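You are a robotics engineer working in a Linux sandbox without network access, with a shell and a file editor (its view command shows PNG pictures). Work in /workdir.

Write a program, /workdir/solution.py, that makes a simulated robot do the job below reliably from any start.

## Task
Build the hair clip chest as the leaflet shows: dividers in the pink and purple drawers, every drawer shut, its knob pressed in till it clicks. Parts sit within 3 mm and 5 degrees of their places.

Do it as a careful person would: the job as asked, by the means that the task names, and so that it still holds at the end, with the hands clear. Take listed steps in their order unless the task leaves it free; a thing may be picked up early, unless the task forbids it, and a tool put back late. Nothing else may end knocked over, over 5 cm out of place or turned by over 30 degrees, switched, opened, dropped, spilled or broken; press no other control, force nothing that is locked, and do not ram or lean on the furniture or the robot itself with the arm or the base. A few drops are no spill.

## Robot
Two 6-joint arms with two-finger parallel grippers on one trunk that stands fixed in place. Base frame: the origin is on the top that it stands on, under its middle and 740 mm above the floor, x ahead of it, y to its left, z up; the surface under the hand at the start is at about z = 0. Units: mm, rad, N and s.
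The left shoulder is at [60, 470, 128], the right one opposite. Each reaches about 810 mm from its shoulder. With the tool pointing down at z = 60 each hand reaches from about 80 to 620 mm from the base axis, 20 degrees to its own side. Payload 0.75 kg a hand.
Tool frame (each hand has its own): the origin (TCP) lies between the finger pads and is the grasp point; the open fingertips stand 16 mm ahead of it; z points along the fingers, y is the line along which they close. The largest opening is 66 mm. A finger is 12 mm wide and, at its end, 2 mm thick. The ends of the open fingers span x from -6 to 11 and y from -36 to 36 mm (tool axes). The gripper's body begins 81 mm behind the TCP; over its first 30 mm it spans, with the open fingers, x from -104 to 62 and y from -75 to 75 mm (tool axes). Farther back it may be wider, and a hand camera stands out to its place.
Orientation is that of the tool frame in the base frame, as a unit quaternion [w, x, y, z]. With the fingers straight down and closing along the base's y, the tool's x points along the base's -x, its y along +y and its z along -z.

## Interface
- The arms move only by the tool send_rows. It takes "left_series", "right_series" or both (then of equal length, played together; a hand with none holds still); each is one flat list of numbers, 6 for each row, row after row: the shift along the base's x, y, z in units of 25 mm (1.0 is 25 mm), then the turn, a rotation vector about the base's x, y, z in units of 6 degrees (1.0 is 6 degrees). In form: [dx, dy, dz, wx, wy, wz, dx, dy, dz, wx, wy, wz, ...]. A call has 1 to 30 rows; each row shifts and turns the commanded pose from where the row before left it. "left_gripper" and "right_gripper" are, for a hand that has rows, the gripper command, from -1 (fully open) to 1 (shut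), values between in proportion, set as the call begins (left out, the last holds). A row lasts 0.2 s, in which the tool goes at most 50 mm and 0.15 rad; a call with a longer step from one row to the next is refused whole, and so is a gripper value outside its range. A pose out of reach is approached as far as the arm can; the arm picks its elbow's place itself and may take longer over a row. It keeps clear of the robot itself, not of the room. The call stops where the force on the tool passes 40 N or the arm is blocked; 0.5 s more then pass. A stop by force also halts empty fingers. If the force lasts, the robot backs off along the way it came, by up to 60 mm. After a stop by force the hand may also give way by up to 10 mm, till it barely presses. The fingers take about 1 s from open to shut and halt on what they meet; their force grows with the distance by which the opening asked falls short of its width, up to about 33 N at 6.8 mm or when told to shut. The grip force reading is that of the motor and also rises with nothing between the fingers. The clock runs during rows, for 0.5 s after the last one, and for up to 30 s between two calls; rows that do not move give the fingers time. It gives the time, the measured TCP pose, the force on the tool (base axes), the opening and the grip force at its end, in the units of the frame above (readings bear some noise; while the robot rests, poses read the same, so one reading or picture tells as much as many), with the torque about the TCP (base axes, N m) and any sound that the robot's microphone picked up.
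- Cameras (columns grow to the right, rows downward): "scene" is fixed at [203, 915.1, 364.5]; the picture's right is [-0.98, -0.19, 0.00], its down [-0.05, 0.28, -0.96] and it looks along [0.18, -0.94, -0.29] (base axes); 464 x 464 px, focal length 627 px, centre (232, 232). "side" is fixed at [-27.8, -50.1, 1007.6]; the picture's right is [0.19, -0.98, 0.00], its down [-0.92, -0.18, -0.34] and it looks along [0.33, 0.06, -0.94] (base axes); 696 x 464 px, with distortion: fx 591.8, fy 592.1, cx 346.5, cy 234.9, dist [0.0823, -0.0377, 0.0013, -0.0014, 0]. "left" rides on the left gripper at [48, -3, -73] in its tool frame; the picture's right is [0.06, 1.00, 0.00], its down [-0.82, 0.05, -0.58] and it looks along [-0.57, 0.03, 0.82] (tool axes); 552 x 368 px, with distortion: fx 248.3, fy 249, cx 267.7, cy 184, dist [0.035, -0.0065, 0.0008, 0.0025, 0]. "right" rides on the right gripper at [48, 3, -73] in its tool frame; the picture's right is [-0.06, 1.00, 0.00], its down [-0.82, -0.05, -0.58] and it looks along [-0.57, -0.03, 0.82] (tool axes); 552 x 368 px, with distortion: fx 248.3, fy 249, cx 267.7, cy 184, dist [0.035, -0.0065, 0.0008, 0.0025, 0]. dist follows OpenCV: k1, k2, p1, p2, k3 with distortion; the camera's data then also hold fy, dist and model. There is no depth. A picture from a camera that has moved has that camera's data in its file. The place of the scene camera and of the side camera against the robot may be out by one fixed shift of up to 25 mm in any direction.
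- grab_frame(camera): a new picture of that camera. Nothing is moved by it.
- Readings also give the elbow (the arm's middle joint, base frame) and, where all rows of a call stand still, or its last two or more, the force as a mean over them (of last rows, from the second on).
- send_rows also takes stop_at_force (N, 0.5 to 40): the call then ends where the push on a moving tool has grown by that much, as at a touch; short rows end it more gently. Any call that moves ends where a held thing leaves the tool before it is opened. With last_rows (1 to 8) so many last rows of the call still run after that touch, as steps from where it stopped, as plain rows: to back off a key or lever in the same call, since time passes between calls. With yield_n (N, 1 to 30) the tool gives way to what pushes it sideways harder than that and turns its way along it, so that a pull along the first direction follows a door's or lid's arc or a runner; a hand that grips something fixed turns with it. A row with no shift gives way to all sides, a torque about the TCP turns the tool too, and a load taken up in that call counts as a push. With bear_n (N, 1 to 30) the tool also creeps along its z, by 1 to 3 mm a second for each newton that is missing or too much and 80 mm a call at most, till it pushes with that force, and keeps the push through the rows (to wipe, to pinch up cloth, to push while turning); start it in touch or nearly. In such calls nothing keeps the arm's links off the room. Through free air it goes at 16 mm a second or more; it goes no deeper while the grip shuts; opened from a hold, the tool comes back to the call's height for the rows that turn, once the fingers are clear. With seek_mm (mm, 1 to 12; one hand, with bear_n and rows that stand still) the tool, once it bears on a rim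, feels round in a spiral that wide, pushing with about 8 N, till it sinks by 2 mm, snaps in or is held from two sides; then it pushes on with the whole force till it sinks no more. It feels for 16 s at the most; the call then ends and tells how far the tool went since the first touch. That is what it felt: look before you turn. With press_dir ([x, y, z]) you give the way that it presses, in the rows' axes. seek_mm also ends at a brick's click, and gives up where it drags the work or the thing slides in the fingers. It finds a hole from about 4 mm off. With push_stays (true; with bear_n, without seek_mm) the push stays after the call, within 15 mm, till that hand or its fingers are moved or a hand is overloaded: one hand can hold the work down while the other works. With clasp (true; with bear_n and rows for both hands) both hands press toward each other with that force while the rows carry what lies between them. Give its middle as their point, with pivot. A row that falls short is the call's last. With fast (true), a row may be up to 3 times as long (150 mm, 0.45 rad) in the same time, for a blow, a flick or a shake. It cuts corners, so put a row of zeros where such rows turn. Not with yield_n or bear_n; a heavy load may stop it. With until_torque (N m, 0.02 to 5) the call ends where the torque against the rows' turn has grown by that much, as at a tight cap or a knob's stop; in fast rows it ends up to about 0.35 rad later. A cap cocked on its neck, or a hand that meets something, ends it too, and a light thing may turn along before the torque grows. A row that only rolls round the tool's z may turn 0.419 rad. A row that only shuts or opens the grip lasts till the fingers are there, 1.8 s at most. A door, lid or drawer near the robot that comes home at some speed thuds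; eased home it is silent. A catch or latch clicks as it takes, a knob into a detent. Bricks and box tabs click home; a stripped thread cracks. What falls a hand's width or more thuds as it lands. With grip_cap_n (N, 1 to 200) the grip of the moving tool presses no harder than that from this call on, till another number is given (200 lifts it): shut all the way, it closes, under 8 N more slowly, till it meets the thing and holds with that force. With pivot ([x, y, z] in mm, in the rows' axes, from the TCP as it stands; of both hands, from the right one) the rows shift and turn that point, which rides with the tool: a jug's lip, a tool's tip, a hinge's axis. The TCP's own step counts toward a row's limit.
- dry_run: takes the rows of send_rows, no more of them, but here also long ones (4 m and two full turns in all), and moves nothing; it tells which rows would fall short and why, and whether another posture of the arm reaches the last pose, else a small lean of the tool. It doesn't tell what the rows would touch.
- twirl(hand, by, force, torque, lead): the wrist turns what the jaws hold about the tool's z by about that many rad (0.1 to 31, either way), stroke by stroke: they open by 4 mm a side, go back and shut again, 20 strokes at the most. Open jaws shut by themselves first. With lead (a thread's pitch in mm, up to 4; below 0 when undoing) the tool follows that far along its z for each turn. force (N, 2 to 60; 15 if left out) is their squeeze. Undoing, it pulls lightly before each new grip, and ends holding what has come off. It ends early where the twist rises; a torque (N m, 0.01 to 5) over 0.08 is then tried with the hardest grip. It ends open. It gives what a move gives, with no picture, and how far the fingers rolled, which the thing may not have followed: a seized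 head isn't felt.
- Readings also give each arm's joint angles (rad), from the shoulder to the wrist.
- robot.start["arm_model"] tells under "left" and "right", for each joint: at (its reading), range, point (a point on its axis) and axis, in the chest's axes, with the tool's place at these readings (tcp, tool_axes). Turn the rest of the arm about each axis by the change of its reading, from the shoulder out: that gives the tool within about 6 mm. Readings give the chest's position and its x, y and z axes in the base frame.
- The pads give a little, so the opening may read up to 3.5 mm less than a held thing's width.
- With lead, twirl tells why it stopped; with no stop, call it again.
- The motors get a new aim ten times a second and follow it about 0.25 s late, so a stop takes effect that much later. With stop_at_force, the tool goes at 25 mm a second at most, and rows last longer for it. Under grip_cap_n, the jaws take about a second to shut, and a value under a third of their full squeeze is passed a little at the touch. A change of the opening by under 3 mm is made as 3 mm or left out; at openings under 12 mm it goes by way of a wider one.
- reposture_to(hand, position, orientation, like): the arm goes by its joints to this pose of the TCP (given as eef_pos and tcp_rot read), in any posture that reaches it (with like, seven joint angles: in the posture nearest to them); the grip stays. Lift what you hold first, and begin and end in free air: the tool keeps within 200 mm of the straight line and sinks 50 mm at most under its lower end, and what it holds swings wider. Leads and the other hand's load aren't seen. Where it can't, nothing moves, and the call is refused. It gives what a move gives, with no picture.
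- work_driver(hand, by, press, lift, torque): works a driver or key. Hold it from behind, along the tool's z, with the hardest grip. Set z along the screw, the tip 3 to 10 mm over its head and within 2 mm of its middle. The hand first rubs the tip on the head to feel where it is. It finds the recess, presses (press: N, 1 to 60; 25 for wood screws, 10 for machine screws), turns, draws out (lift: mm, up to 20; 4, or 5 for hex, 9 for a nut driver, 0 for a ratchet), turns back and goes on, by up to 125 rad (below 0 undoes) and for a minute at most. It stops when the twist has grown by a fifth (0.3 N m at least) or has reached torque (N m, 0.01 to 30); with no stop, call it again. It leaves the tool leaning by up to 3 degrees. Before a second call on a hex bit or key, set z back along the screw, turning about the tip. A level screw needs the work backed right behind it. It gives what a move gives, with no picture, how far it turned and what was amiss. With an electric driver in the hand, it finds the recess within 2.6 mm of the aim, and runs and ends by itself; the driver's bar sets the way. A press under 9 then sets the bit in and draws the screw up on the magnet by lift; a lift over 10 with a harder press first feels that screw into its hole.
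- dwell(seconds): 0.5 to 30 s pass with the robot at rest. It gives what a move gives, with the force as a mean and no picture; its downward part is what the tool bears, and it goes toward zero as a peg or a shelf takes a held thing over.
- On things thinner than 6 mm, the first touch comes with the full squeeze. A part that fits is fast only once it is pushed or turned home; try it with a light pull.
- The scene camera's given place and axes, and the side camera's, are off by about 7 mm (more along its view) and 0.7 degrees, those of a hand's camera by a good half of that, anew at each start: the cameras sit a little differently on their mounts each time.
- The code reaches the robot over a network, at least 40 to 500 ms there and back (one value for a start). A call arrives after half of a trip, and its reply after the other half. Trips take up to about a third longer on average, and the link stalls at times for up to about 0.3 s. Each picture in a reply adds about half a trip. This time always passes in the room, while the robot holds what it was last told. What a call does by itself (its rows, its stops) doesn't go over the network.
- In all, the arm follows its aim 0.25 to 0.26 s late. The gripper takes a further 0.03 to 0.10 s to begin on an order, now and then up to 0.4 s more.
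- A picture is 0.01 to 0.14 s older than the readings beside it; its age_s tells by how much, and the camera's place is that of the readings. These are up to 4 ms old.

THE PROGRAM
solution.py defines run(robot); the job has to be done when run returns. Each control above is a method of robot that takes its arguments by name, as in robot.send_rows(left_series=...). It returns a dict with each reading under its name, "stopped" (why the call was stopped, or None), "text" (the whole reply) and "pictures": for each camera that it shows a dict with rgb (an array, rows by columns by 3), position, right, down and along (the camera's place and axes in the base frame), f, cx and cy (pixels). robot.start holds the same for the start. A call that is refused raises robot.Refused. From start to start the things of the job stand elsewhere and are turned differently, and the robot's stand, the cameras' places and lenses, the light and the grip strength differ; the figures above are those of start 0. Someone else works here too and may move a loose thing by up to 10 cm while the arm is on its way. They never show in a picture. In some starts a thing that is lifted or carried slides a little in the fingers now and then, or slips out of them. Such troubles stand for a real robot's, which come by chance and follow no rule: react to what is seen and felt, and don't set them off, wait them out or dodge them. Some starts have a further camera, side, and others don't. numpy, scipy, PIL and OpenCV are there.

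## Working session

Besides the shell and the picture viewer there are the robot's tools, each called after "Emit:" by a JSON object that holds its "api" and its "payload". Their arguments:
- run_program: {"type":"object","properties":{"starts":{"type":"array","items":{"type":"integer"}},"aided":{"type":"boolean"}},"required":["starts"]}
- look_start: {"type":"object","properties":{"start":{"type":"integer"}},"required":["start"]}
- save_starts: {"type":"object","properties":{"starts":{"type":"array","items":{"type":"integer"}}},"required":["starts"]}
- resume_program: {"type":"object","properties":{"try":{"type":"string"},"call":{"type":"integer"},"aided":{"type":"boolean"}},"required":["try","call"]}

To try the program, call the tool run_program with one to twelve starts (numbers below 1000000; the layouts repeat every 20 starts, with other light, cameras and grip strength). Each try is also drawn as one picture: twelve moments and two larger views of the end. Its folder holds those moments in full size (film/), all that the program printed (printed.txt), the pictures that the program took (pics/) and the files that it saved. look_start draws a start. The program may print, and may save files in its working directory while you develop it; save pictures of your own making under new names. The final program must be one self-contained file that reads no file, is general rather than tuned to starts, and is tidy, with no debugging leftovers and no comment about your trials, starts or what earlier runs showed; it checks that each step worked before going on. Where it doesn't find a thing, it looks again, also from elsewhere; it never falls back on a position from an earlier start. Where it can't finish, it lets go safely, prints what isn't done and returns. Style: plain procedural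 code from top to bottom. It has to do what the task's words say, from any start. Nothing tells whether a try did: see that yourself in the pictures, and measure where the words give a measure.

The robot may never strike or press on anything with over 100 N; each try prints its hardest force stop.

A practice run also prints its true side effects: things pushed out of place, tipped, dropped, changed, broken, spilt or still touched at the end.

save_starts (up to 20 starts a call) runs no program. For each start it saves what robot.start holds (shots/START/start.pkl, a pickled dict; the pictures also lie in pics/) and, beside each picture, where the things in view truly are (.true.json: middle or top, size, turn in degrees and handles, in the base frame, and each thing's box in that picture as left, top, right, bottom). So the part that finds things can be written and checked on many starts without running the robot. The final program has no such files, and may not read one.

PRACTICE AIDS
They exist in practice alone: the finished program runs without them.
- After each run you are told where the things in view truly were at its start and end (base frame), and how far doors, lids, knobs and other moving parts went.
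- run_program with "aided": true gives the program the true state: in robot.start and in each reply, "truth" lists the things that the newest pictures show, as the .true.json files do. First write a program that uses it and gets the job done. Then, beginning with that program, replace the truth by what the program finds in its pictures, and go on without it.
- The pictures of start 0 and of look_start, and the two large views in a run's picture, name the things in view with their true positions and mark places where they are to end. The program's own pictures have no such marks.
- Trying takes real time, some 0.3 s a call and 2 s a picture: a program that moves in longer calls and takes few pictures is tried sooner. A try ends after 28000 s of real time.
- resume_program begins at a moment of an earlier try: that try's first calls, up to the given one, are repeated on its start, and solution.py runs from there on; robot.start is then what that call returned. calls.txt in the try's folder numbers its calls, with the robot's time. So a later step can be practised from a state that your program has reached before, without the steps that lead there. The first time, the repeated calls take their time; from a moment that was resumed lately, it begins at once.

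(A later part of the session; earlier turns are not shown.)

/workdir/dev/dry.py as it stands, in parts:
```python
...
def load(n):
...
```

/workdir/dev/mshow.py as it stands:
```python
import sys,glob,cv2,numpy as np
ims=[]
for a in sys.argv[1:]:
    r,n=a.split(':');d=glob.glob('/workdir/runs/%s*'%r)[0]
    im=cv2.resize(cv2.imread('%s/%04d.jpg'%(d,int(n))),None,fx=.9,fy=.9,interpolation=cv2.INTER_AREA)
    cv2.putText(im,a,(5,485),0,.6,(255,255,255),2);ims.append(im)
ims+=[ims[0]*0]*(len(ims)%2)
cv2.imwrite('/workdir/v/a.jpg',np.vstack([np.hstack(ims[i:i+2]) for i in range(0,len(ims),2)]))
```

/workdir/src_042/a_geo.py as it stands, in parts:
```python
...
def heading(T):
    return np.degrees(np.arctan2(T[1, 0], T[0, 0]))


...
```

```bash
cd /workdir; cat dev/brief.py; cat dev/x3.py; cat dev/dbg.py; ls runs/042_start90; python3 dev/brief.py 042_start90 | cut -c1-200 | head -150
```

```text
import sys,re,glob
d=glob.glob('/workdir/runs/%s*'%sys.argv[1])[0]
on=len(sys.argv)<3;line=''
for l in open(d+'/out.txt'):
    l=l.rstrip()
    if not on: on=l.startswith('== '+sys.argv[2]);continue
    if 'settle' in l or '  fr ' in l: continue
    m=re.match(r'\s+\[(\d+) (.)\] ([\w ]+?) s(-?\d+) (none|q([\d.]+) n(\d+) chi(\d+))',l)
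    if m:
        t=' %s%s:%s'%(m[3][:3]+m[3][-1]*m[3][-1].isdigit(),'' if m[4]=='0' else '/'+m[4],'-' if m[5]=='none' else m[6][1:]+('' if int(m[8])<15 else '!'+m[8]))
        if not line.startswith(' ['+m[1]+']'):
            if line: print(line)
            line=' ['+m[1]+']'
        line+=t
    else:
        if line: print(line);line=''
        print(re.sub(r' +',' ',l)[:220])
        if len(sys.argv)>3 and l.startswith('== '+sys.argv[3]): break
print(line)
RESUME=('037_start40',19)
UNTIL=None
class Halt(BaseException): pass
_attempt,_run,_take=attempt,run,take_command
DONE=[];STEP=[0]
def attempt(robot,step,*a):
    k=STEP[0];STEP[0]+=1
    if k<len(DONE): return DONE[k]
    r=_attempt(robot,step,*a);DONE.append(r)
    log('== %d %s %s at call %d t=%.0f cpu=%.0f'%(k,step.__name__,r,robot.n,robot.t,time.process_time()))
    pickle.dump(dict(arms=arms,parts=parts,belief=belief,strays=strays,n=robot.n,done=DONE),open('cp_%d.pk'%k,'wb'))
    if k==UNTIL: raise Halt
    return r
def run(robot):
    try:
        if robot.start['t']>1:
            path='/workdir/runs/%s/cp_%d.pk'%RESUME
            robot=resume(robot,path);DONE.extend(pickle.load(open(path,'rb'))['done'])
            try: build(robot,list(range(9)))
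            except (Trouble,robot.Refused) as e: print('Not done',e)
            attempt(robot,clear_hands)
        else: _run(Proxy(robot))
    except Halt: pass
import pickle,time,sys
np.set_printoptions(precision=2,suppress=True,linewidth=200)
def bright(a):
    a=a.astype(float); return np.clip(255*(a/np.percentile(a,99.5))**0.8,0,255).astype(np.uint8)
def draw(view,fits,k=1.5,mask=True):
    im=cv2.resize(bright(view['rgb'][:,:,::-1]),None,fx=k,fy=k,interpolation=cv2.INTER_CUBIC)
    if mask:
        for c in cv2.findContours((~view['free']).astype(np.uint8),cv2.RETR_LIST,cv2.CHAIN_APPROX_SIMPLE)[0]: cv2.polylines(im,[(c*k).astype(np.int32)],True,(255,255,0))
    for f in fits:
        if not f: continue
        for u,m in zip(f['pixels'],f['matched']): cv2.circle(im,tuple(np.round(((u+.5)*k-.5)*8).astype(int)),8,(0,255,0) if m>.4 else (0,0,255),-1,cv2.LINE_AA,3)
        cv2.putText(im,'%s %.2f'%(f['kind'][:3],f['quality']),tuple((f['pixels'].mean(0)*k-(30,0)).astype(int)),0,.45,(255,0,0),1,cv2.LINE_AA)
    return im
def sheet(ims,cols=2,path='/workdir/v/a.jpg'):
    ims=list(ims)+[ims[0]*0]*(-len(ims)%cols);cv2.imwrite(path,np.vstack([np.hstack(ims[i:i+cols]) for i in range(0,len(ims),cols)]))
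def kind_of(n):
    for k in('base','tier','top','divider','purple','green','pink','knob'):
        if k in n: return k
def truth_pose(t): return shift(t['centre'][0],t['centre'][1],t['foot_top_z'][0])@spin(Z,t['yaw'])
def reset(s):
    arms.clear();parts.clear();belief.clear();set_up_arms(s);set_up_filter(s)

LOGF=[]
def log(*a):
    if not LOGF: LOGF.append(open('out.txt','w'))
    print(*a,file=LOGF[0],flush=True)
def snap(view,fits,name):
    cv2.imwrite(name+'.jpg',draw(view,fits))
def keep(view,name):
    pickle.dump(dict(pic={k:view[k] for k in('rgb','f','fy','cx','cy','dist','hand')},arms=arms,parts=parts,belief=belief),open(name+'.pkl','wb'))
def see_all(robot,h,name,kinds=('base','tier','purple','green','pink')):
    v=look(robot,h);F=[];msg=''
    share=lambda n:in_view(v,carry(expect(h,n)[0],shape(parts[n]['kind'])['edges'][:,:3])).mean()
    for n in sorted(parts,key=lambda n:-share(n)):
        T=expect(h,n)[0]
        if share(n)<.35 or T[2,3]>380 or parts[n]['kind'] not in kinds: continue
        f=measure(v,n);F.append(f)
        if f:
            msg+=' %s %.2f (%.1f)'%(n,f['quality'],norm(carry(f['pose'],(0,0,20))-carry(T,(0,0,20))))
            if f['quality']>.6: absorb(h,n,f)
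    log(name,h,msg);snap(v,F,name);keep(v,name);return v
def from_truth(s):
    c={}
    for t in sorted(s['truth'],key=lambda t:(round(t['centre'][0]/60),t['centre'][1])):
        k=kind_of(t['name']);c[k]=c.get(k,0)+1
        put(k+('' if k in('base','top') else str(c[k])),truth_pose(t),sigmas(np.array([7,7,.5]),np.array([.2,.2,2])),k)
NOTE=dict(view=None,fits={},n=0,save=True)
def note(view,name,slack,fit):
    if view is not NOTE['view']:
        NOTE.update(view=view,fits={},n=getattr(NOTE.get('robot'),'n',NOTE['n']+1))
        if NOTE['save']: keep(view,'%04d'%NOTE['n'])
    NOTE['fits'][name]=fit
    h=view['hand']
    log('    [%d %s] %s s%g'%(NOTE['n'],h[0],name,slack),'none' if not fit else 'q%.2f n%d chi%.0f'%(fit['quality'],fit['support'],surprise(h,name,fit)),step_to(expect(h,name)[0],fit['pose'])*[1,1,1,57,57,57] if fit else '')
    if NOTE['save']: cv2.imwrite('%04d.jpg'%NOTE['n'],draw(view,NOTE['fits'].values()))
class Proxy:
    def __init__(s,r,n=0): s.r=r;s.n=n;s.start=r.start;s.Refused=r.Refused;NOTE['robot']=s;s.last=r.start;s.t=0
    def __getattr__(s,k):
        def f(**a):
            s.n+=1;x=getattr(s.r,k)(**a);s.last=x;s.t=x.get('t',s.t)
            if x.get('truth'): s.truth=x['truth']
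            if x['stopped']: log('  STOP',s.n,x['stopped'])
            for l in x['text'].split('\n'):
                if l and k!='grab_frame' and not l.startswith(('t:','left_','right_','chest ','left joints allow','right joints allow','stops so far','stopped in')): log('  TEXT',s.n,l)
            return x
        return f
def checkpoint(robot,tag):
    log('== %s at call %d t=%.0f cpu=%.0f'%(tag,robot.n,robot.t,time.process_time()))
    pickle.dump(dict(arms=arms,parts=parts,belief=belief,strays=strays,n=robot.n),open('cp_%s.pk'%tag,'wb'))
def resume(robot,path):
    d=pickle.load(open(path,'rb'))
    for a,k in((arms,'arms'),(parts,'parts'),(belief,'belief')): a.clear();a.update(d[k])
    strays.update(d.get('strays',{}))
    for p in parts.values(): p.setdefault('carrier',None)
    if parts['base']['built']: shape('base')['edges']=shape('base')['edges'][shape('base')['edges'][:,2]>PLINTH+.1]
    return Proxy(robot,d['n'])
0006.jpg
0006.pkl
0008.jpg
0008.pkl
0010.jpg
0010.pkl
0013.jpg
0013.pkl
0015.jpg
0015.pkl
0017.jpg
0017.pkl
0020.jpg
0020.pkl
0023.jpg
0023.pkl
0025.jpg
0025.pkl
0028.jpg
0028.pkl
0039.jpg
0039.pkl
0041.jpg
0041.pkl
0043.jpg
0043.pkl
0045.jpg
0045.pkl
0050.jpg
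0050.pkl
0052.jpg
0052.pkl
0061.jpg
0061.pkl
0067.jpg
0067.pkl
0070.jpg
0070.pkl
0072.jpg
0072.pkl
0074.jpg
0074.pkl
0077.jpg
0077.pkl
0079.jpg
0079.pkl
0081.jpg
0081.pkl
0083.jpg
0083.pkl
0085.jpg
0085.pkl
0087.jpg
0087.pkl
0092.jpg
0092.pkl
0094.jpg
0094.pkl
0103.jpg
0103.pkl
0109.jpg
0109.pkl
0112.jpg
0112.pkl
0115.jpg
0115.pkl
0118.jpg
0118.pkl
0124.jpg
0124.pkl
0126.jpg
0126.pkl
0130.jpg
0130.pkl
0137.jpg
0137.pkl
0141.jpg
0141.pkl
0144.jpg
0144.pkl
0146.jpg
0146.pkl
0149.jpg
0149.pkl
0159.jpg
0159.pkl
0161.jpg
0161.pkl
0173.jpg
0173.pkl
0175.jpg
0175.pkl
0182.jpg
0182.pkl
0188.jpg
0188.pkl
0192.jpg
0192.pkl
0195.jpg
0195.pkl
0197.jpg
0197.pkl
0200.jpg
0200.pkl
0208.jpg
0208.pkl
0210.jpg
0210.pkl
0211.jpg
0211.pkl
0213.jpg
0213.pkl
0223.jpg
0223.pkl
0226.jpg
0226.pkl
0230.jpg
0230.pkl
0232.jpg
0232.pkl
0234.jpg
0234.pkl
0241.jpg
0241.pkl
0243.jpg
0243.pkl
0250.jpg
0250.pkl
0256.jpg
0256.pkl
0258.jpg
0258.pkl
0260.jpg
0260.pkl
0262.jpg
0262.pkl
0268.jpg
0268.pkl
0270.jpg
0270.pkl
0277.jpg
0277.pkl
0283.jpg
0283.pkl
0287.jpg
0287.pkl
0289.jpg
0289.pkl
0292.jpg
0292.pkl
0300.jpg
0300.pkl
0302.jpg
0302.pkl
0303.jpg
0303.pkl
0305.jpg
0305.pkl
0311.jpg
0311.pkl
0319.jpg
0319.pkl
0321.jpg
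0321.pkl
0322.jpg
0322.pkl
0324.jpg
0324.pkl
0334.jpg
0334.pkl
0337.jpg
0337.pkl
0341.jpg
0341.pkl
0343.jpg
0343.pkl
0345.jpg
0345.pkl
0351.jpg
0351.pkl
0353.jpg
0353.pkl
0360.jpg
0360.pkl
0366.jpg
0366.pkl
0374.jpg
0374.pkl
0381.jpg
0381.pkl
0383.jpg
0383.pkl
0385.jpg
0385.pkl
0387.jpg
0387.pkl
0395.jpg
0395.pkl
0397.jpg
0397.pkl
0406.jpg
0406.pkl
0412.jpg
0412.pkl
0415.jpg
0415.pkl
0417.jpg
0417.pkl
0420.jpg
0420.pkl
0429.jpg
0429.pkl
0431.jpg
0431.pkl
0436.jpg
0436.pkl
0443.jpg
0443.pkl
0447.jpg
0447.pkl
0450.jpg
0450.pkl
0456.jpg
0456.pkl
0462.jpg
0462.pkl
0469.jpg
0469.pkl
0475.jpg
0475.pkl
calls.txt
cp_0.pk
cp_1.pk
cp_10.pk
cp_11.pk
cp_12.pk
cp_13.pk
cp_14.pk
cp_15.pk
cp_16.pk
cp_17.pk
cp_18.pk
cp_19.pk
cp_2.pk
cp_20.pk
cp_21.pk
cp_22.pk
cp_23.pk
cp_25.pk
cp_3.pk
cp_4.pk
cp_5.pk
cp_6.pk
cp_7.pk
cp_8.pk
cp_9.pk
film
film.png
out.txt
pics
printed.txt
solution.py
 [6] tie1/-1:.93 top/-1:.88!1669 top/-1:.80!1553 top/-1:.80!1551 div1/-1:.91 div2/-1:.89 div3/-1:.91 kno1/-1:.92 kno2/-1:.92 kno3/-1:.83 kno4/-1:.95
 [8] tie1:.95 tie2/-1:.87 div4/-1:.66 kno5/-1:.95 kno6/-1:.89
 [10] tie1:.90 top/-1:.90
 [13] pur1/-1:.83 pin1/-1:.78 bas/-1:.84
 [15] pur1:.77!16 gre1/-1:.88!16 gre2/-1:.72
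 [17] pur1:.85 gre1:.83!17 gre2:.71 pin1:.88 pur2/-1:.78 pin2/-1:.73
== 0 survey None at call 17 t=66 cpu=35
 [20] bas/-1:.89
 [23] bas:.83
 [25] bas:.93
 [28] bas:.93
 pick miss base [-0.07 0.64 0.46 0.17 -0.1 0.13]
 base [ 1.29 1.56 -8.9 ] 1 right
 [39] bas/-1:.87
 base end [ 1.43 -1.39 0.25] [ 312.02 -145.59 0.25] -131.3054717957202
== 1 place_base None at call 39 t=126 cpu=42
 [41] pur2:.19!27 pur1/-1:.91
 [43] pur1:.89
 [45] pur1:.86
 pick miss purple 1 [ 0.12 0.02 -0.39 -0.07 0.2 -0.33]
 [50] pur1:.79 bas:.90
 [52] bas:.87 pur1:.80
 before [-0.31 -3.09 0.19] [ 0.12 0.22 -0.16] [0. 0. 0.]
 pressed [-0.35 5.66 -1.23]
 slid [0.13 1.1 0.47] [-0.07 0. -0.21]
== 2 put_drawer purple 1 at call 60 t=172 cpu=45
 [61] bas:.87 pur1:.79 pur1/3:.79
 home [ 2.79 -0.54 1.14 -0. 0. -0. ]
 [67] bas:.85 pur1:.83 pur1/3:.84
 end [ 0.14 0.76 -0.79] [ 0.1 0. -0.07]
== 3 shut_drawer None at call 67 t=190 cpu=46
 [70] tie1:.92
 [72] tie1:.94 tie2:.86
 [74] tie1:.89 top:.90
 [77] pin1:.23!22
 [79] gre1:.16 gre2:.28!21
 [81] gre1:.21!133 gre2:.34 pin1:.23!67 pin2:.18!73 pur2/-1:.77
 [83] pur2/-1:.86
 [85] pur2:.87
 [87] pur2:.81
 pick miss purple 2 [-0.27 0.46 -0.31 0.11 -0.07 -0.18]
 [92] pur2:.78 bas:.83
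 [94] bas:.84 pur2:.78
 before [ 0.05 -2.58 0. ] [ 0.12 0. -0.08] [0. 0. 0.]
 pressed [ 0.3 6.16 -1.64]
 slid [-0.32 -0.4 -0.77] [-0.1 0.17 0.28]
== 4 put_drawer purple 2 at call 102 t=269 cpu=52
 [103] bas:.80 pur2:.79 pur2/3:.78
 home [ 1.9 -1.38 0.42 0. 0.01 -0. ]
 [109] bas:.78 pur2:.83 pur2/3:.83
 end [-0.11 0.86 -0.81] [0.12 0. 0.05]
== 5 shut_drawer None at call 109 t=287 cpu=53
 [112] div1:.92 div2:.92 div3:.90 div4/-1:.92
 [115] div4:.90
 [118] div4:.89
 pick miss divider 4 [ 0.02 -0.62 0.02 -0.09 -0.02 -0.07]
 [124] bas:.81 pur1:.77 pur1/3:.76 div4:.80
 [126] bas:.84 pur1:.79 pur1/3:.80 div4:.85
 before [0.09 0.12 2.81] [-0.05 -0.18 -0.09] [0. 0. 0.]
 pressed [-1. -0.32 -4.35]
 [130] bas:.84 pur1:.82 pur1/3:.81 div4:.84
 before [-1.16 -0.04 1.58] [ 0.15 -0.29 0.21] [0. 0. 0.]
 pressed [-1.04 -0.57 -7.93]
 rise 0.8421523210934154
 [137] bas:.75 pur1:.70!41 pur1/3:.70!41
 moved purple 1 0.5
 [137] div4:.74
 in [-0.57 0.32 19.07]
== 6 put_divider divider 4 at call 138 t=347 cpu=56
 [141] bas:.83 pur1:.86 pur1/3:.86 div4:.88
 end True [0.18 0.16 1. ] [1.16 0.35 0.38]
== 7 seat_divider None at call 141 t=350 cpu=56
 [144] div2:.94 div3:.93 div1/-1:.97
 [146] div1:.91
 [149] div1:.53!24 div1/3:.53!26 div1/9:.40!253
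 moved divider 1 8
 pick miss divider 1 [ 0.06 0.09 0.14 0.04 0.28 -0.17]
 [159] bas:.76 pur2:.75 pur2/3:.75 div1:.89
 [161] bas:.83 pur2:.76 pur2/3:.76 div1:.87
 before [-0.59 -1.56 -3.67] [-0.46 0.17 -0.21] [0. 0. 0.]
TROUBLE divider 1 can't be lined up
 [173] bas:.82 pur2:.75 pur2/3:.75 div1:.94
 [175] bas:.77 pur2:.73 pur2/3:.73 div1:.89
 before [0.11 0.24 1.29] [ 0.04 -0.11 -0.01] [0. 0. 0.]
 pressed [-0.98 -1.02 -7.22]
 [182] bas:.85 pur2:.77 pur2/3:.77 div1:.88
 before [-0.24 0.21 2.43] [ 0.17 -0.35 0.1 ] [0. 0. 0.]
 pressed [-0.71 -0.22 -5.38]
 rise -2.9875321149985936
 rise 1.8751635508864481
 [188] bas:.76 pur2:.78!37 pur2/3:.79!38
 moved purple 2 0.5
 [188] div1:.82
 in [-0.65 0.74 16.93]
== 8 put_divider divider 1 at call 189 t=440 cpu=60
 [192] bas:.83 pur2:.82 pur2/3:.82 div1:.93
 end True [-0.02 0.12 0.68] [ 1.15 -0.07 0.04]
== 9 seat_divider None at call 192 t=444 cpu=61
 [195] tie2:.89 tie1/-1:.91
 [197] tie1:.80
 [200] tie1:.73
 pick miss tier 1 [-0.47 -0.22 0.25 -0.09 0.53 0.13]
 [208] bas:.68
 [210] tie1:.73
 [211] bas:.69 tie1:.71
 [213] bas:.70 tie1:.77
 before [-0.05 -0.53 1.27] [-0.04 -0.04 0.17] [0. 0. 0.]
 pressed [ 0.02 -0.21 -3.28]
 borne [-0.5 -1.69 -7.3 ]
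 [223] bas:.82 tie1:.34!85 tie1/3:.69!243 tie1/9:.69!244
 moved tier 1 4
 home [-0.73 -0.73 -0.74] [-0.49 0.08 -0.01] -0.25092866923581925
== 10 put_on tier 1 at call 224 t=509 cpu=64
 [226] bas:.85 tie1:.77
 end [-0.52 -0.32 -0.37] -0.07476432310538661
== 11 check_on None at call 227 t=515 cpu=64
 [230] gre2/-1:.87
 [232] gre2:.84
 [234] gre2:.78
 pick miss green 2 [ 0.46 0.75 -0.04 0.14 0.04 0.28]
 [241] gre2:.72 tie1:.84
 [243] tie1:.82 gre2:.71
 before [ 0.13 -2.56 0. ] [ 0.02 -0.04 -0.02] [0. 0. 0.]
 pressed [-0.18 4.83 0.35]
 slid [ 0.23 -0.15 -0.22] [-0.06 0.13 -0.15]
== 12 put_drawer green 2 at call 249 t=567 cpu=67
 [250] tie1:.85 gre2:.72 gre2/3:.72
 home [-0.17 0.38 1.06 -0. 0. -0.01]
 [256] tie1:.76 gre2:.79 gre2/3:.79
 end [-0.3 0.67 -0.61] [ 0.18 -0.06 0.08]
== 13 shut_drawer None at call 256 t=584 cpu=68
 [258] gre1/-1:.86
 [260] gre1:.85
 [262] gre1:.81
 pick miss green 1 [-0.51 0.33 0.5 0.1 0.12 -0.26]
 [268] gre1:.74 tie1:.86
 [270] tie1:.83 gre1:.71
 before [ 0.02 -2.39 0.42] [-0.2 -0.04 -0.52] [0. 0. 0.]
 pressed [-0.34 5.25 -1.13]
 slid [ 0.33 -2.81 -1.35] [-0.28 -0.05 0.09]
== 14 put_drawer green 1 at call 276 t=630 cpu=71
 [277] tie1:.82 gre1:.72 gre1/3:.72
 home [ 1.19 -0.12 2.21 0.01 0. -0.01]
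 [283] tie1:.71 gre1:.78 gre1/3:.78
 end [-0.28 0.62 -0.6 ] [ 0.16 -0.09 0.1 ]
== 15 shut_drawer None at call 283 t=648 cpu=72
 [287] tie2/-1:.89
 [289] tie2:.77
 [292] tie2:.81
 pick miss tier 2 [ 0.29 -0.5 0.02 0.19 0.16 -0.04]
```

```bash
cd /workdir; python3 dev/brief.py 042_start90 "15 " | cut -c1-200 | head -150; cat runs/042_start90/printed.txt | head -40
```

```text
 [287] tie2/-1:.89
 [289] tie2:.77
 [292] tie2:.81
 pick miss tier 2 [ 0.29 -0.5 0.02 0.19 0.16 -0.04]
 [300] tie1:.61
 [302] tie2:.74
 [303] tie1:.61 tie2:.70!20
 [305] tie1:.70 tie2:.72
 before [ 1.17 -1.28 -0.71] [-0.29 -0.14 -0.19] [0. 0. 0.]
 pressed [ 2.03 -0.8 -0.75]
 borne [ 1.54 -3.6 -5.24]
 [311] tie1:.79 tie2:.51!260 tie2/3:.74!399
 moved tier 2 8
 home [ 1.54 -3.52 5.14] [-0.29 -0.28 -1.07] 5.687320120487785
TROUBLE tier 2 does not go down
 [319] tie1:.60
 [321] tie2:.61!16
 [322] tie1:.60 tie2:.73
 [324] tie1:.67 tie2:.72
 before [-0.7 0.61 4.79] [0.17 0.05 0.18] [0. 0. 0.]
 pressed [-0.51 0.8 -3.6 ]
 borne [-0.86 -0.45 -7.02]
 [334] tie1:.74 tie2:.66!85 tie2/3:.66!89 tie2/9:.66!89
 moved tier 2 2
 home [-1.2 0.32 -1.13] [-0.49 -0.22 0.09] -0.4845715095891622
== 16 put_on tier 2 at call 335 t=748 cpu=77
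 [337] tie1:.82 tie2:.74!21
 end [-0.66 -0. -0.67] -0.07928820239054246
== 17 check_on None at call 338 t=754 cpu=77
 [341] pin2:.20!121 pin1/-1:.92
 [343] pin1:.88
 [345] pin1:.87
 pick miss pink 1 [ 0.44 -0.02 0.1 0.01 0.09 0.19]
 [351] pin1:.80 tie2:.84
 [353] tie2:.79 pin1:.80
 before [ 0.14 -2.44 0.05] [-0.11 0.09 -0.16] [0. 0. 0.]
 pressed [0.56 4.74 2.06]
 slid [ 0.63 -0.63 -0.27] [ 0.06 -0.21 0.2 ]
== 18 put_drawer pink 1 at call 359 t=805 cpu=80
 [360] tie2:.83 pin1:.79 pin1/3:.79
 home [ 0.56 1.13 1.81 0.01 0. -0. ]
 [366] tie2:.75 pin1:.84 pin1/3:.84
 end [ 0.31 0.47 -0.64] [ 0.16 0.04 -0.1 ]
== 19 shut_drawer None at call 366 t=822 cpu=81
 [374] top:.94
 [381] pin2/-1:.76
 [383] pin2/-1:.87
 [385] pin2:.87
 [387] pin2:.84
 pick miss pink 2 [-0.28 0.48 -0.31 -0. 0.07 0.42]
 [395] pin2:.80 tie2:.86
 [397] tie2:.80 pin2:.80
 before [ 0.35 -2.81 -0.11] [-0.21 -0.18 -0.03] [0. 0. 0.]
 pressed [0.24 5.64 0.91]
 slid [-0.39 0.02 -1.16] [-0.16 -0.06 -0.05]
== 20 put_drawer pink 2 at call 405 t=908 cpu=86
 [406] tie2:.83 pin2:.80 pin2/3:.80
 home [-0.23 0.67 0.41 0. 0.01 0. ]
 [412] tie2:.77 pin2:.85!15 pin2/3:.85!15
 end [-0.25 0.73 -0.82] [ 0.17 -0.03 0.2 ]
== 21 shut_drawer None at call 412 t=925 cpu=87
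 [415] div3:.92 div2/-1:.97
 [417] div2:.88
 [420] div2:.89
 pick miss divider 2 [ 0.61 -0.46 0.07 0.14 0.01 -0.14]
 [429] tie2:.83 pin1:.74 pin1/3:.74 div2:.69
 [431] tie2:.86 pin1:.79 pin1/3:.79 div2:.81
 before [-0.01 -0.11 2.19] [-0.11 0.05 -0.04] [0. 0. 0.]
 pressed [-0.03 -0.09 -6.73]
 [436] tie2:.83 pin1:.82!32 pin1/3:.81!33
 moved pink 1 0.5
 [436] div2:.66
 before [ 0.52 -0.18 2.34] [ 0.07 0.14 -0.04] [0. 0. 0.]
 pressed [-0.52 0.49 -6.92]
 rise -0.8025424947672946
 [443] tie2:.77 pin1:.80 pin1/3:.80 div2:.90
 in [-0.57 0.28 20.37]
== 22 put_divider divider 2 at call 444 t=991 cpu=90
 [447] tie2:.85 pin1:.87 pin1/3:.87 div2:.84
 end True [0.1 0.11 0.58] [0.89 0.14 0.29]
== 23 seat_divider None at call 447 t=994 cpu=90
 [450] div3/-1:.97
TROUBLE divider 3 is out of reach
 [456] div3/-1:.98
TROUBLE divider 3 is out of reach
 [462] div3/-1:.98
TROUBLE divider 3 is out of reach
 [469] div3/-1:.98
TROUBLE divider 3 is out of reach
 [475] div3/-1:.98
TROUBLE divider 3 is out of reach
== 25 clear_hands None at call 480 t=1048 cpu=92

Trouble: divider 1 can't be lined up
Trouble: tier 2 does not go down
Trouble: divider 3 is out of reach
Trouble: divider 3 is out of reach
Trouble: divider 3 is out of reach
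Trouble: divider 3 is out of reach
Trouble: divider 3 is out of reach
Not done: their dividers, top, knobs
```

View /workdir/runs/042_start90/film.png

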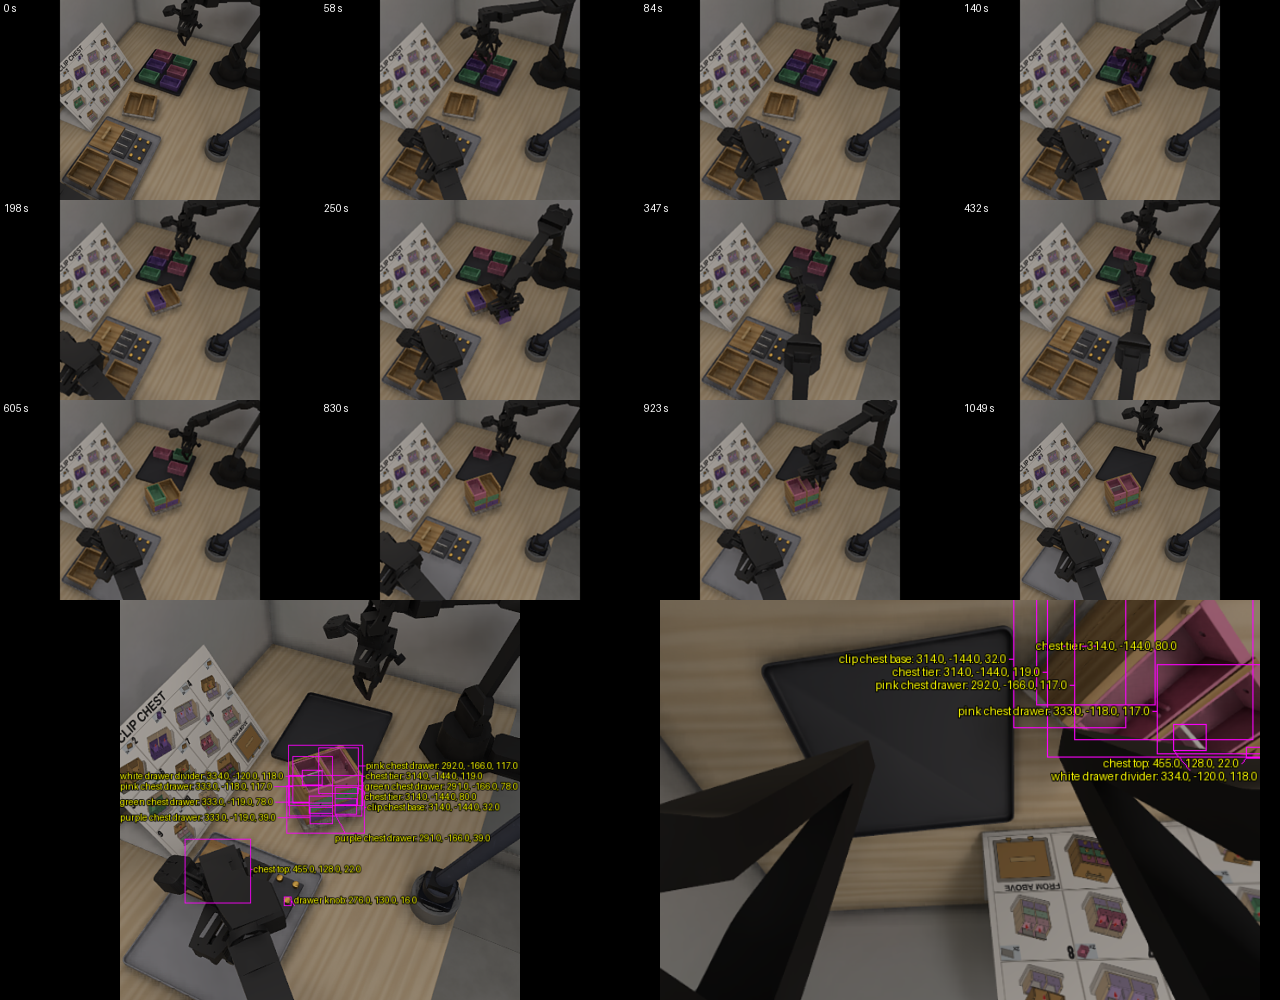

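```bash
cd /workdir; cat dev/lib.py; cat dev/mk.sh; cat > dev/k20.py <<'E'
exec(open('dev/lib.py').read())
import pickle
d=pickle.load(open('runs/042_start90/cp_0.pk','rb'))
for n,p in d['parts'].items(): print(n,p['lost'],p['pose'][:3,3].round(0),round(heading(p['pose'])))
E
python3 dev/k20.py; python3 dev/mshow.py 042_start90:6 042_start90:8 042_start90:10 042_start90:13
```

```text
import glob
for _f in sorted(glob.glob('/workdir/src/[a-y]_*.py'))+['/workdir/dev/dbg.py']: exec(compile(open(_f).read(),_f,'exec'))
def restore(path):
    d=pickle.load(open(path,'rb'))
    for a,k in((arms,'arms'),(parts,'parts'),(belief,'belief')): a.clear();a.update(d[k])
    return make_view(d['pic']['hand'],d['pic'])
#!/bin/bash
cd /workdir; cat src/[a-y]_*.py dev/dbg.py dev/$1.py > solution.py; python3 -m py_compile solution.py
base False [399. -77.   1.] -168
tier 1 False [304. 288.   4.] -89
tier 2 False [437. 290.   4.] -89
top False [454. 133.   5.] 91
purple 1 False [ 324. -269.    3.] -91
purple 2 False [ 442. -357.    3.] -91
green 1 False [ 320. -441.    3.] -91
green 2 False [ 444. -271.    3.] -91
pink 1 False [ 322. -355.    3.] -91
pink 2 False [ 440. -443.    3.] -91
divider 1 False [365. 117.   5.] 1
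divider 2 False [364. 152.   5.] -179
divider 3 False [364. 187.   5.] 1
divider 4 False [373.  -3.   5.] 13
knob 1 False [274. 133.   6.] 11
knob 2 False [274. 173.   6.] 161
knob 3 False [313. 140.  11.] -84
knob 4 False [312. 173.   6.] 50
knob 5 False [313.  93.   6.] 2
knob 6 False [275.  93.   6.] 155
```

View /workdir/v/a.jpg

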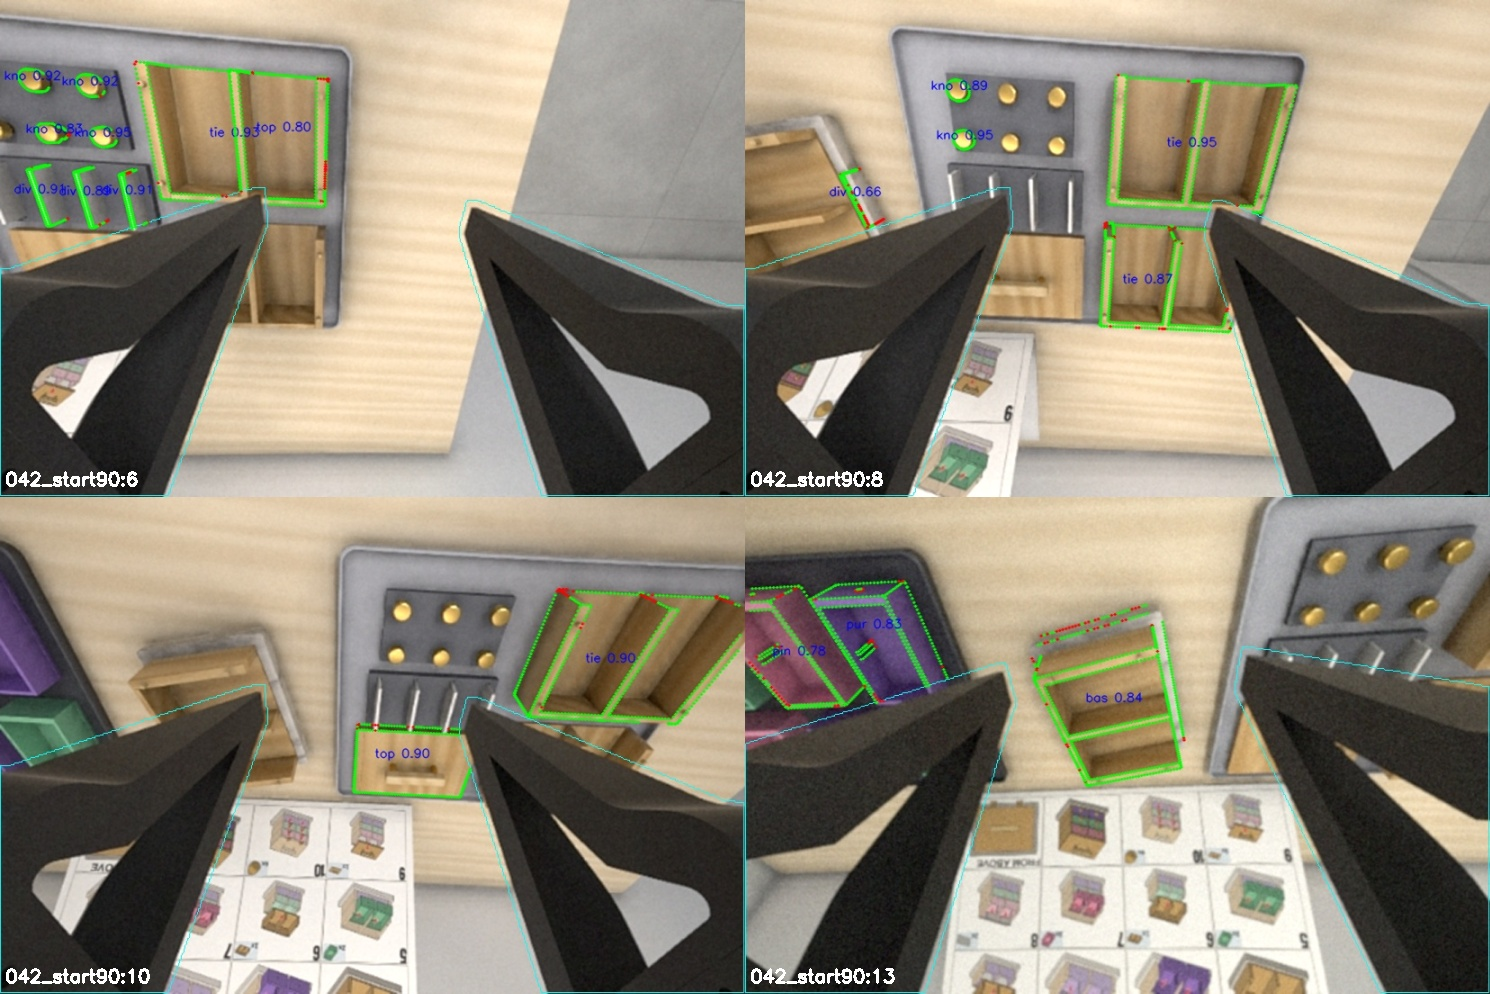

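```bash
cd /workdir; python3 - <<'E'
import re,glob,collections
Q=collections.defaultdict(list)
for d in sorted(glob.glob('runs/04[12]*')+glob.glob('runs/037*')):
    for l in open(d+'/out.txt'):
        m=re.match(r'\s+\[(\d+) (.)\] (\w+)[\w ]*? s-1 q([\d.]+) n(\d+) chi(\d+)',l)
        if m and int(m[6])<=30: Q[m[3]].append((float(m[4]),d[5:],int(m[1]),int(m[5])))
for k,v in Q.items():
    v.sort();print(k,len(v),v[:14])
E
python3 dev/brief.py 042_start95 | cut -c1-200 | grep -n -B12 -A6 "TROUBLE" | head -260
```

```text
tier 149 [(0.77, '041_start62', 6, 94), (0.78, '042_start98', 6, 100), (0.79, '037_start44', 157, 110), (0.81, '037_start56', 195, 111), (0.81, '042_start93', 6, 104), (0.83, '037_start44', 6, 114), (0.83, '041_start69', 6, 108), (0.83, '042_start87', 6, 106), (0.84, '041_start65', 6, 108), (0.84, '042_start80', 6, 108), (0.85, '037_start49', 175, 111), (0.85, '041_start72', 6, 111), (0.85, '041_start78', 6, 115), (0.86, '037_start56', 6, 119)]
knob 544 [(0.64, '037_start49', 1348, 4), (0.65, '037_start49', 1119, 8), (0.66, '037_start49', 1389, 3), (0.69, '037_start49', 1339, 4), (0.69, '037_start56', 1133, 6), (0.69, '042_start93', 6, 6), (0.71, '037_start56', 1135, 8), (0.72, '041_start61', 746, 5), (0.72, '041_start69', 6, 6), (0.73, '037_start49', 612, 10), (0.74, '041_start61', 6, 6), (0.74, '041_start69', 652, 8), (0.74, '042_start89', 6, 7), (0.74, '042_start93', 6, 6)]
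top 65 [(0.79, '041_start68', 461, 41), (0.9, '041_start62', 8, 62), (0.9, '042_start90', 10, 44), (0.91, '041_start65', 8, 64), (0.92, '042_start98', 8, 64), (0.93, '041_start62', 451, 69), (0.93, '041_start72', 8, 65), (0.94, '037_start40', 8, 69), (0.94, '037_start47', 8, 67), (0.94, '037_start50', 8, 48), (0.94, '041_start61', 8, 66), (0.94, '041_start63', 8, 65), (0.94, '041_start66', 8, 66), (0.94, '041_start69', 8, 65)]
divider 327 [(0.62, '041_start68', 6, 7), (0.62, '042_start95', 6, 6), (0.64, '037_start57', 6, 13), (0.66, '042_start90', 8, 14), (0.67, '041_start75', 24, 15), (0.67, '042_start97', 6, 14), (0.67, '042_start98', 6, 14), (0.68, '042_start87', 8, 10), (0.68, '042_start95', 424, 21), (0.69, '041_start62', 8, 10), (0.71, '042_start98', 8, 10), (0.72, '042_start98', 8, 12), (0.73, '041_start68', 6, 15), (0.73, '042_start87', 6, 12)]
purple 152 [(0.66, '037_start51', 15, 78), (0.68, '041_start78', 15, 72), (0.69, '037_start57', 63, 70), (0.7, '037_start57', 17, 69), (0.7, '041_start65', 15, 76), (0.71, '037_start51', 45, 66), (0.73, '037_start57', 13, 97), (0.73, '042_start98', 10, 99), (0.74, '041_start66', 15, 69), (0.75, '037_start47', 44, 75), (0.75, '037_start53', 47, 67), (0.75, '042_start97', 17, 69), (0.77, '037_start56', 15, 87), (0.77, '042_start90', 81, 72)]
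base 116 [(0.63, '041_start78', 121, 90), (0.63, '041_start78', 168, 90), (0.63, '042_start97', 13, 108), (0.66, '042_start98', 10, 122), (0.67, '041_start62', 10, 110), (0.67, '041_start78', 10, 132), (0.68, '037_start48', 30, 127), (0.68, '041_start75', 27, 117), (0.69, '037_start48', 10, 119), (0.69, '041_start65', 20, 149), (0.71, '041_start79', 10, 125), (0.72, '041_start78', 127, 101), (0.72, '041_start78', 145, 130), (0.72, '042_start98', 40, 147)]
green 142 [(0.62, '041_start66', 13, 51), (0.66, '041_start62', 13, 80), (0.66, '041_start65', 13, 75), (0.66, '041_start66', 13, 74), (0.67, '037_start57', 15, 70), (0.67, '042_start84', 13, 61), (0.68, '041_start62', 13, 54), (0.68, '041_start78', 13, 56), (0.68, '042_start97', 15, 84), (0.7, '037_start48', 13, 83), (0.7, '037_start51', 15, 76), (0.7, '041_start75', 13, 89), (0.71, '041_start75', 13, 67), (0.72, '042_start90', 15, 66)]
pink 152 [(0.7, '041_start66', 17, 67), (0.71, '041_start78', 15, 85), (0.72, '037_start51', 17, 75), (0.72, '037_start51', 355, 67), (0.73, '042_start90', 17, 76), (0.74, '037_start48', 17, 75), (0.75, '041_start78', 15, 57), (0.76, '037_start57', 17, 71), (0.76, '037_start57', 334, 80), (0.76, '041_start61', 17, 81), (0.76, '042_start90', 381, 74), (0.76, '042_start97', 17, 66), (0.77, '041_start75', 17, 79), (0.78, '042_start90', 13, 84)]
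96- pressed [-0.43 0.16 -5.23]
97- borne [ 0. 0.27 -5.87]
98- [198] bas:.84 tie1:.79!47
99- moved tier 1 0.5
100- home [-0.12 0.37 -0.41] [ 0.04 -0.09 0.06] -0.2756082908637332
101-== 10 put_on tier 1 at call 199 t=417 cpu=56
102- [201] bas:.83 tie1:.81
103- end [-0.06 0.19 -0.11] -0.034551172579302736
104-== 11 check_on None at call 202 t=422 cpu=56
105- [205] gre2/-1:.90
106- [207] gre2:.28 gre2/3:.29!174 gre2/9:.27!133
107- [209] gre2:.26!15 gre2/3:.33!291 gre2/9:.60!3091
108:TROUBLE green 2 is not where it was
109- [215] gre2/-1:.92
110- [217] gre2/-1:.89
111- [219] gre2:.84
112- [221] gre2:.80
113- pick miss green 2 [-0.06 -0.44 0.69 -0.02 0.12 -0.13]
114- [227] gre2:.68 tie1:.84
--
204- [411] tie2:.86 pin1:.78 pin1/3:.78 div1:.93
205- before [ 0.13 -0. 2.79] [-0.12 0.17 0.29] [0. 0. 0.]
206- pressed [-0.14 -0.36 -5.5 ]
207- rise -3.0023852942870803
208- rise 0.49876345855591353
209- [417] tie2:.83 pin1:.79 pin1/3:.79 div1:.93
210- in [-0.07 -0.42 18.09]
211-== 22 put_divider divider 1 at call 418 t=842 cpu=84
212- [421] tie2:.85 pin1:.85 pin1/3:.85 div1:.94
213- end True [ 0.26 0.11 -1.73] [-0.71 1.04 0.36]
214-== 23 seat_divider None at call 421 t=846 cpu=84
215- [424] div2/-1:.68
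216:TROUBLE divider 2 is out of reach
217- [434] div2/-1:.95
218- [436] div2/-1:.98
219- [438] div2:.96
220- [441] div2:.91
221- pick miss divider 2 [ 0.18 0.19 -0.29 -0.15 -0.16 -0.23]
222- [452] tie2:.84 pin2:.76 pin2/3:.76 div2:.84
223- [454] tie2:.82 pin2:.77 pin2/3:.77 div2:.83
224- before [-0.26 0.23 2.47] [-0.2 0.23 -0.21] [0. 0. 0.]
225- pressed [-0.32 -0.56 -9.29]
226- [459] tie2:.86 pin2:.76 pin2/3:.75 div2:.89
227- before [-0.1 -0.08 -2.46] [-0.41 0.4 -0.19] [0. 0. 0.]
228:TROUBLE divider 2 can't be lined up
229- [467] tie2:.82 pin2:.77!26 pin2/3:.76!27
230- moved pink 2 0.5
231- [467] div2:.82
232- [469] tie2:.84 pin2:.77 pin2/3:.77 div2:.88
233- before [0.52 0.24 4.19] [ 0.1 -0.4 -0.12] [0. 0. 0.]
234- pressed [-0.83 0.04 -0.27]
--
353- TEXT 715 heard: snap
354- pushed 12 True
355- [719] tie2:.89 kno1:.65
356- end [ 31.7 -43.46 20.39] 0.3046781310027882
357-== 32 put_knob None at call 720 t=1417 cpu=112
358- [724] kno6/-1:.90
359- [726] kno6:.90
360- [729] kno6:.86
361- pick miss knob 6 [-2.11 -0.65 8.02 0.05 1.32 -0.13]
362- [735] kno6:.87!17
363- [738] kno6:.77
364- pick miss knob 6 [-0.4 -0.34 6.23 -0.07 0.84 -0.33]
365:TROUBLE something is in the way of knob 6
366- [746] kno6/-1:.90
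367- [748] kno6:.90
368- [751] kno6:.84
369- pick miss knob 6 [-1.37 -0.21 8. -0.38 1.18 -0.17]
370- [757] kno6:.91!19
371- [760] kno6:.74
372- pick miss knob 6 [-0.67 0.78 5.79 -0.21 0.73 -0.34]
373:TROUBLE something is in the way of knob 6
374- [768] kno6/-1:.92
375- [770] kno6:.91
376- [773] kno6:.82
377- pick miss knob 6 [-0.97 0.03 8.53 -0.28 1.11 -0.24]
378- [779] kno6:.89
379- [782] kno6:.72
380- pick miss knob 6 [-0.01 0.19 5.7 -0.17 0.64 -0.2 ]
381:TROUBLE something is in the way of knob 6
382- [790] kno6/-1:.90
383- [792] kno6:.89
384- [795] kno6:.81
385- pick miss knob 6 [-2.33 0.29 7.36 -0.16 0.82 -0.25]
386- [801] kno6:.89
387- [804] kno6:.72
388- pick miss knob 6 [-0.01 -0.21 5.46 -0.05 0.63 -0.04]
389:TROUBLE something is in the way of knob 6
390- [812] kno6/-1:.91
391- [814] kno6:.91
392- [817] kno6:.82
393- pick miss knob 6 [-1.5 0.29 7.5 -0.23 0.99 -0.28]
394- [823] kno6:.92
395- [826] kno6:.75
396- pick miss knob 6 [-0.32 0.41 4.6 -0.11 0.52 -0.14]
397:TROUBLE something is in the way of knob 6
398-== 34 clear_hands None at call 835 t=1624 cpu=120
399-
```

```bash
cd /workdir; python3 dev/mshow.py 042_start95:724 042_start95:729 042_start95:735 042_start95:738 042_start95:424 042_start95:434; ls shots | head -30; python3 - <<'E'
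import json,glob
for s in (1,9,15):
    fs=sorted(glob.glob('/workdir/shots/%d/pics/*side.true.json'%s)+glob.glob('/workdir/shots/%d/pics/*scene.true.json'%s))
    for f in fs[:1]:
        d=json.load(open(f))
        d=d if isinstance(d,list) else d.get('things',d)
        for t in d:
            if 'knob' in t['name']: print(s,{k:t[k] for k in t if k!='box'})
E
```

```text
0
1
10
11
12
13
14
15
16
17
18
19
2
3
4
5
6
7
8
9
1 {'name': 'drawer knob', 'centre': [275.0, 270.0, 16.0], 'size': [15.0, 15.0, 20.0], 'yaw': 90.0, 'tilt': 0, 'foot_top_z': [6.0, 26.0]}
1 {'name': 'drawer knob', 'centre': [275.0, 230.0, 16.0], 'size': [15.0, 15.0, 20.0], 'yaw': 90.0, 'tilt': 0, 'foot_top_z': [6.0, 26.0]}
9 {'name': 'drawer knob', 'centre': [321.0, 314.0, 12.0], 'size': [15.0, 15.0, 20.0], 'yaw': 32.0, 'tilt': 90, 'foot_top_z': [4.0, 19.0]}
9 {'name': 'drawer knob', 'centre': [289.0, 320.0, 12.0], 'size': [15.0, 15.0, 20.0], 'yaw': 68.0, 'tilt': 90, 'foot_top_z': [4.0, 19.0]}
15 {'name': 'drawer knob', 'centre': [275.0, 270.0, 16.0], 'size': [15.0, 15.0, 20.0], 'yaw': 90.0, 'tilt': 0, 'foot_top_z': [6.0, 26.0]}
15 {'name': 'drawer knob', 'centre': [275.0, 230.0, 16.0], 'size': [15.0, 15.0, 20.0], 'yaw': 90.0, 'tilt': 0, 'foot_top_z': [6.0, 26.0]}
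```

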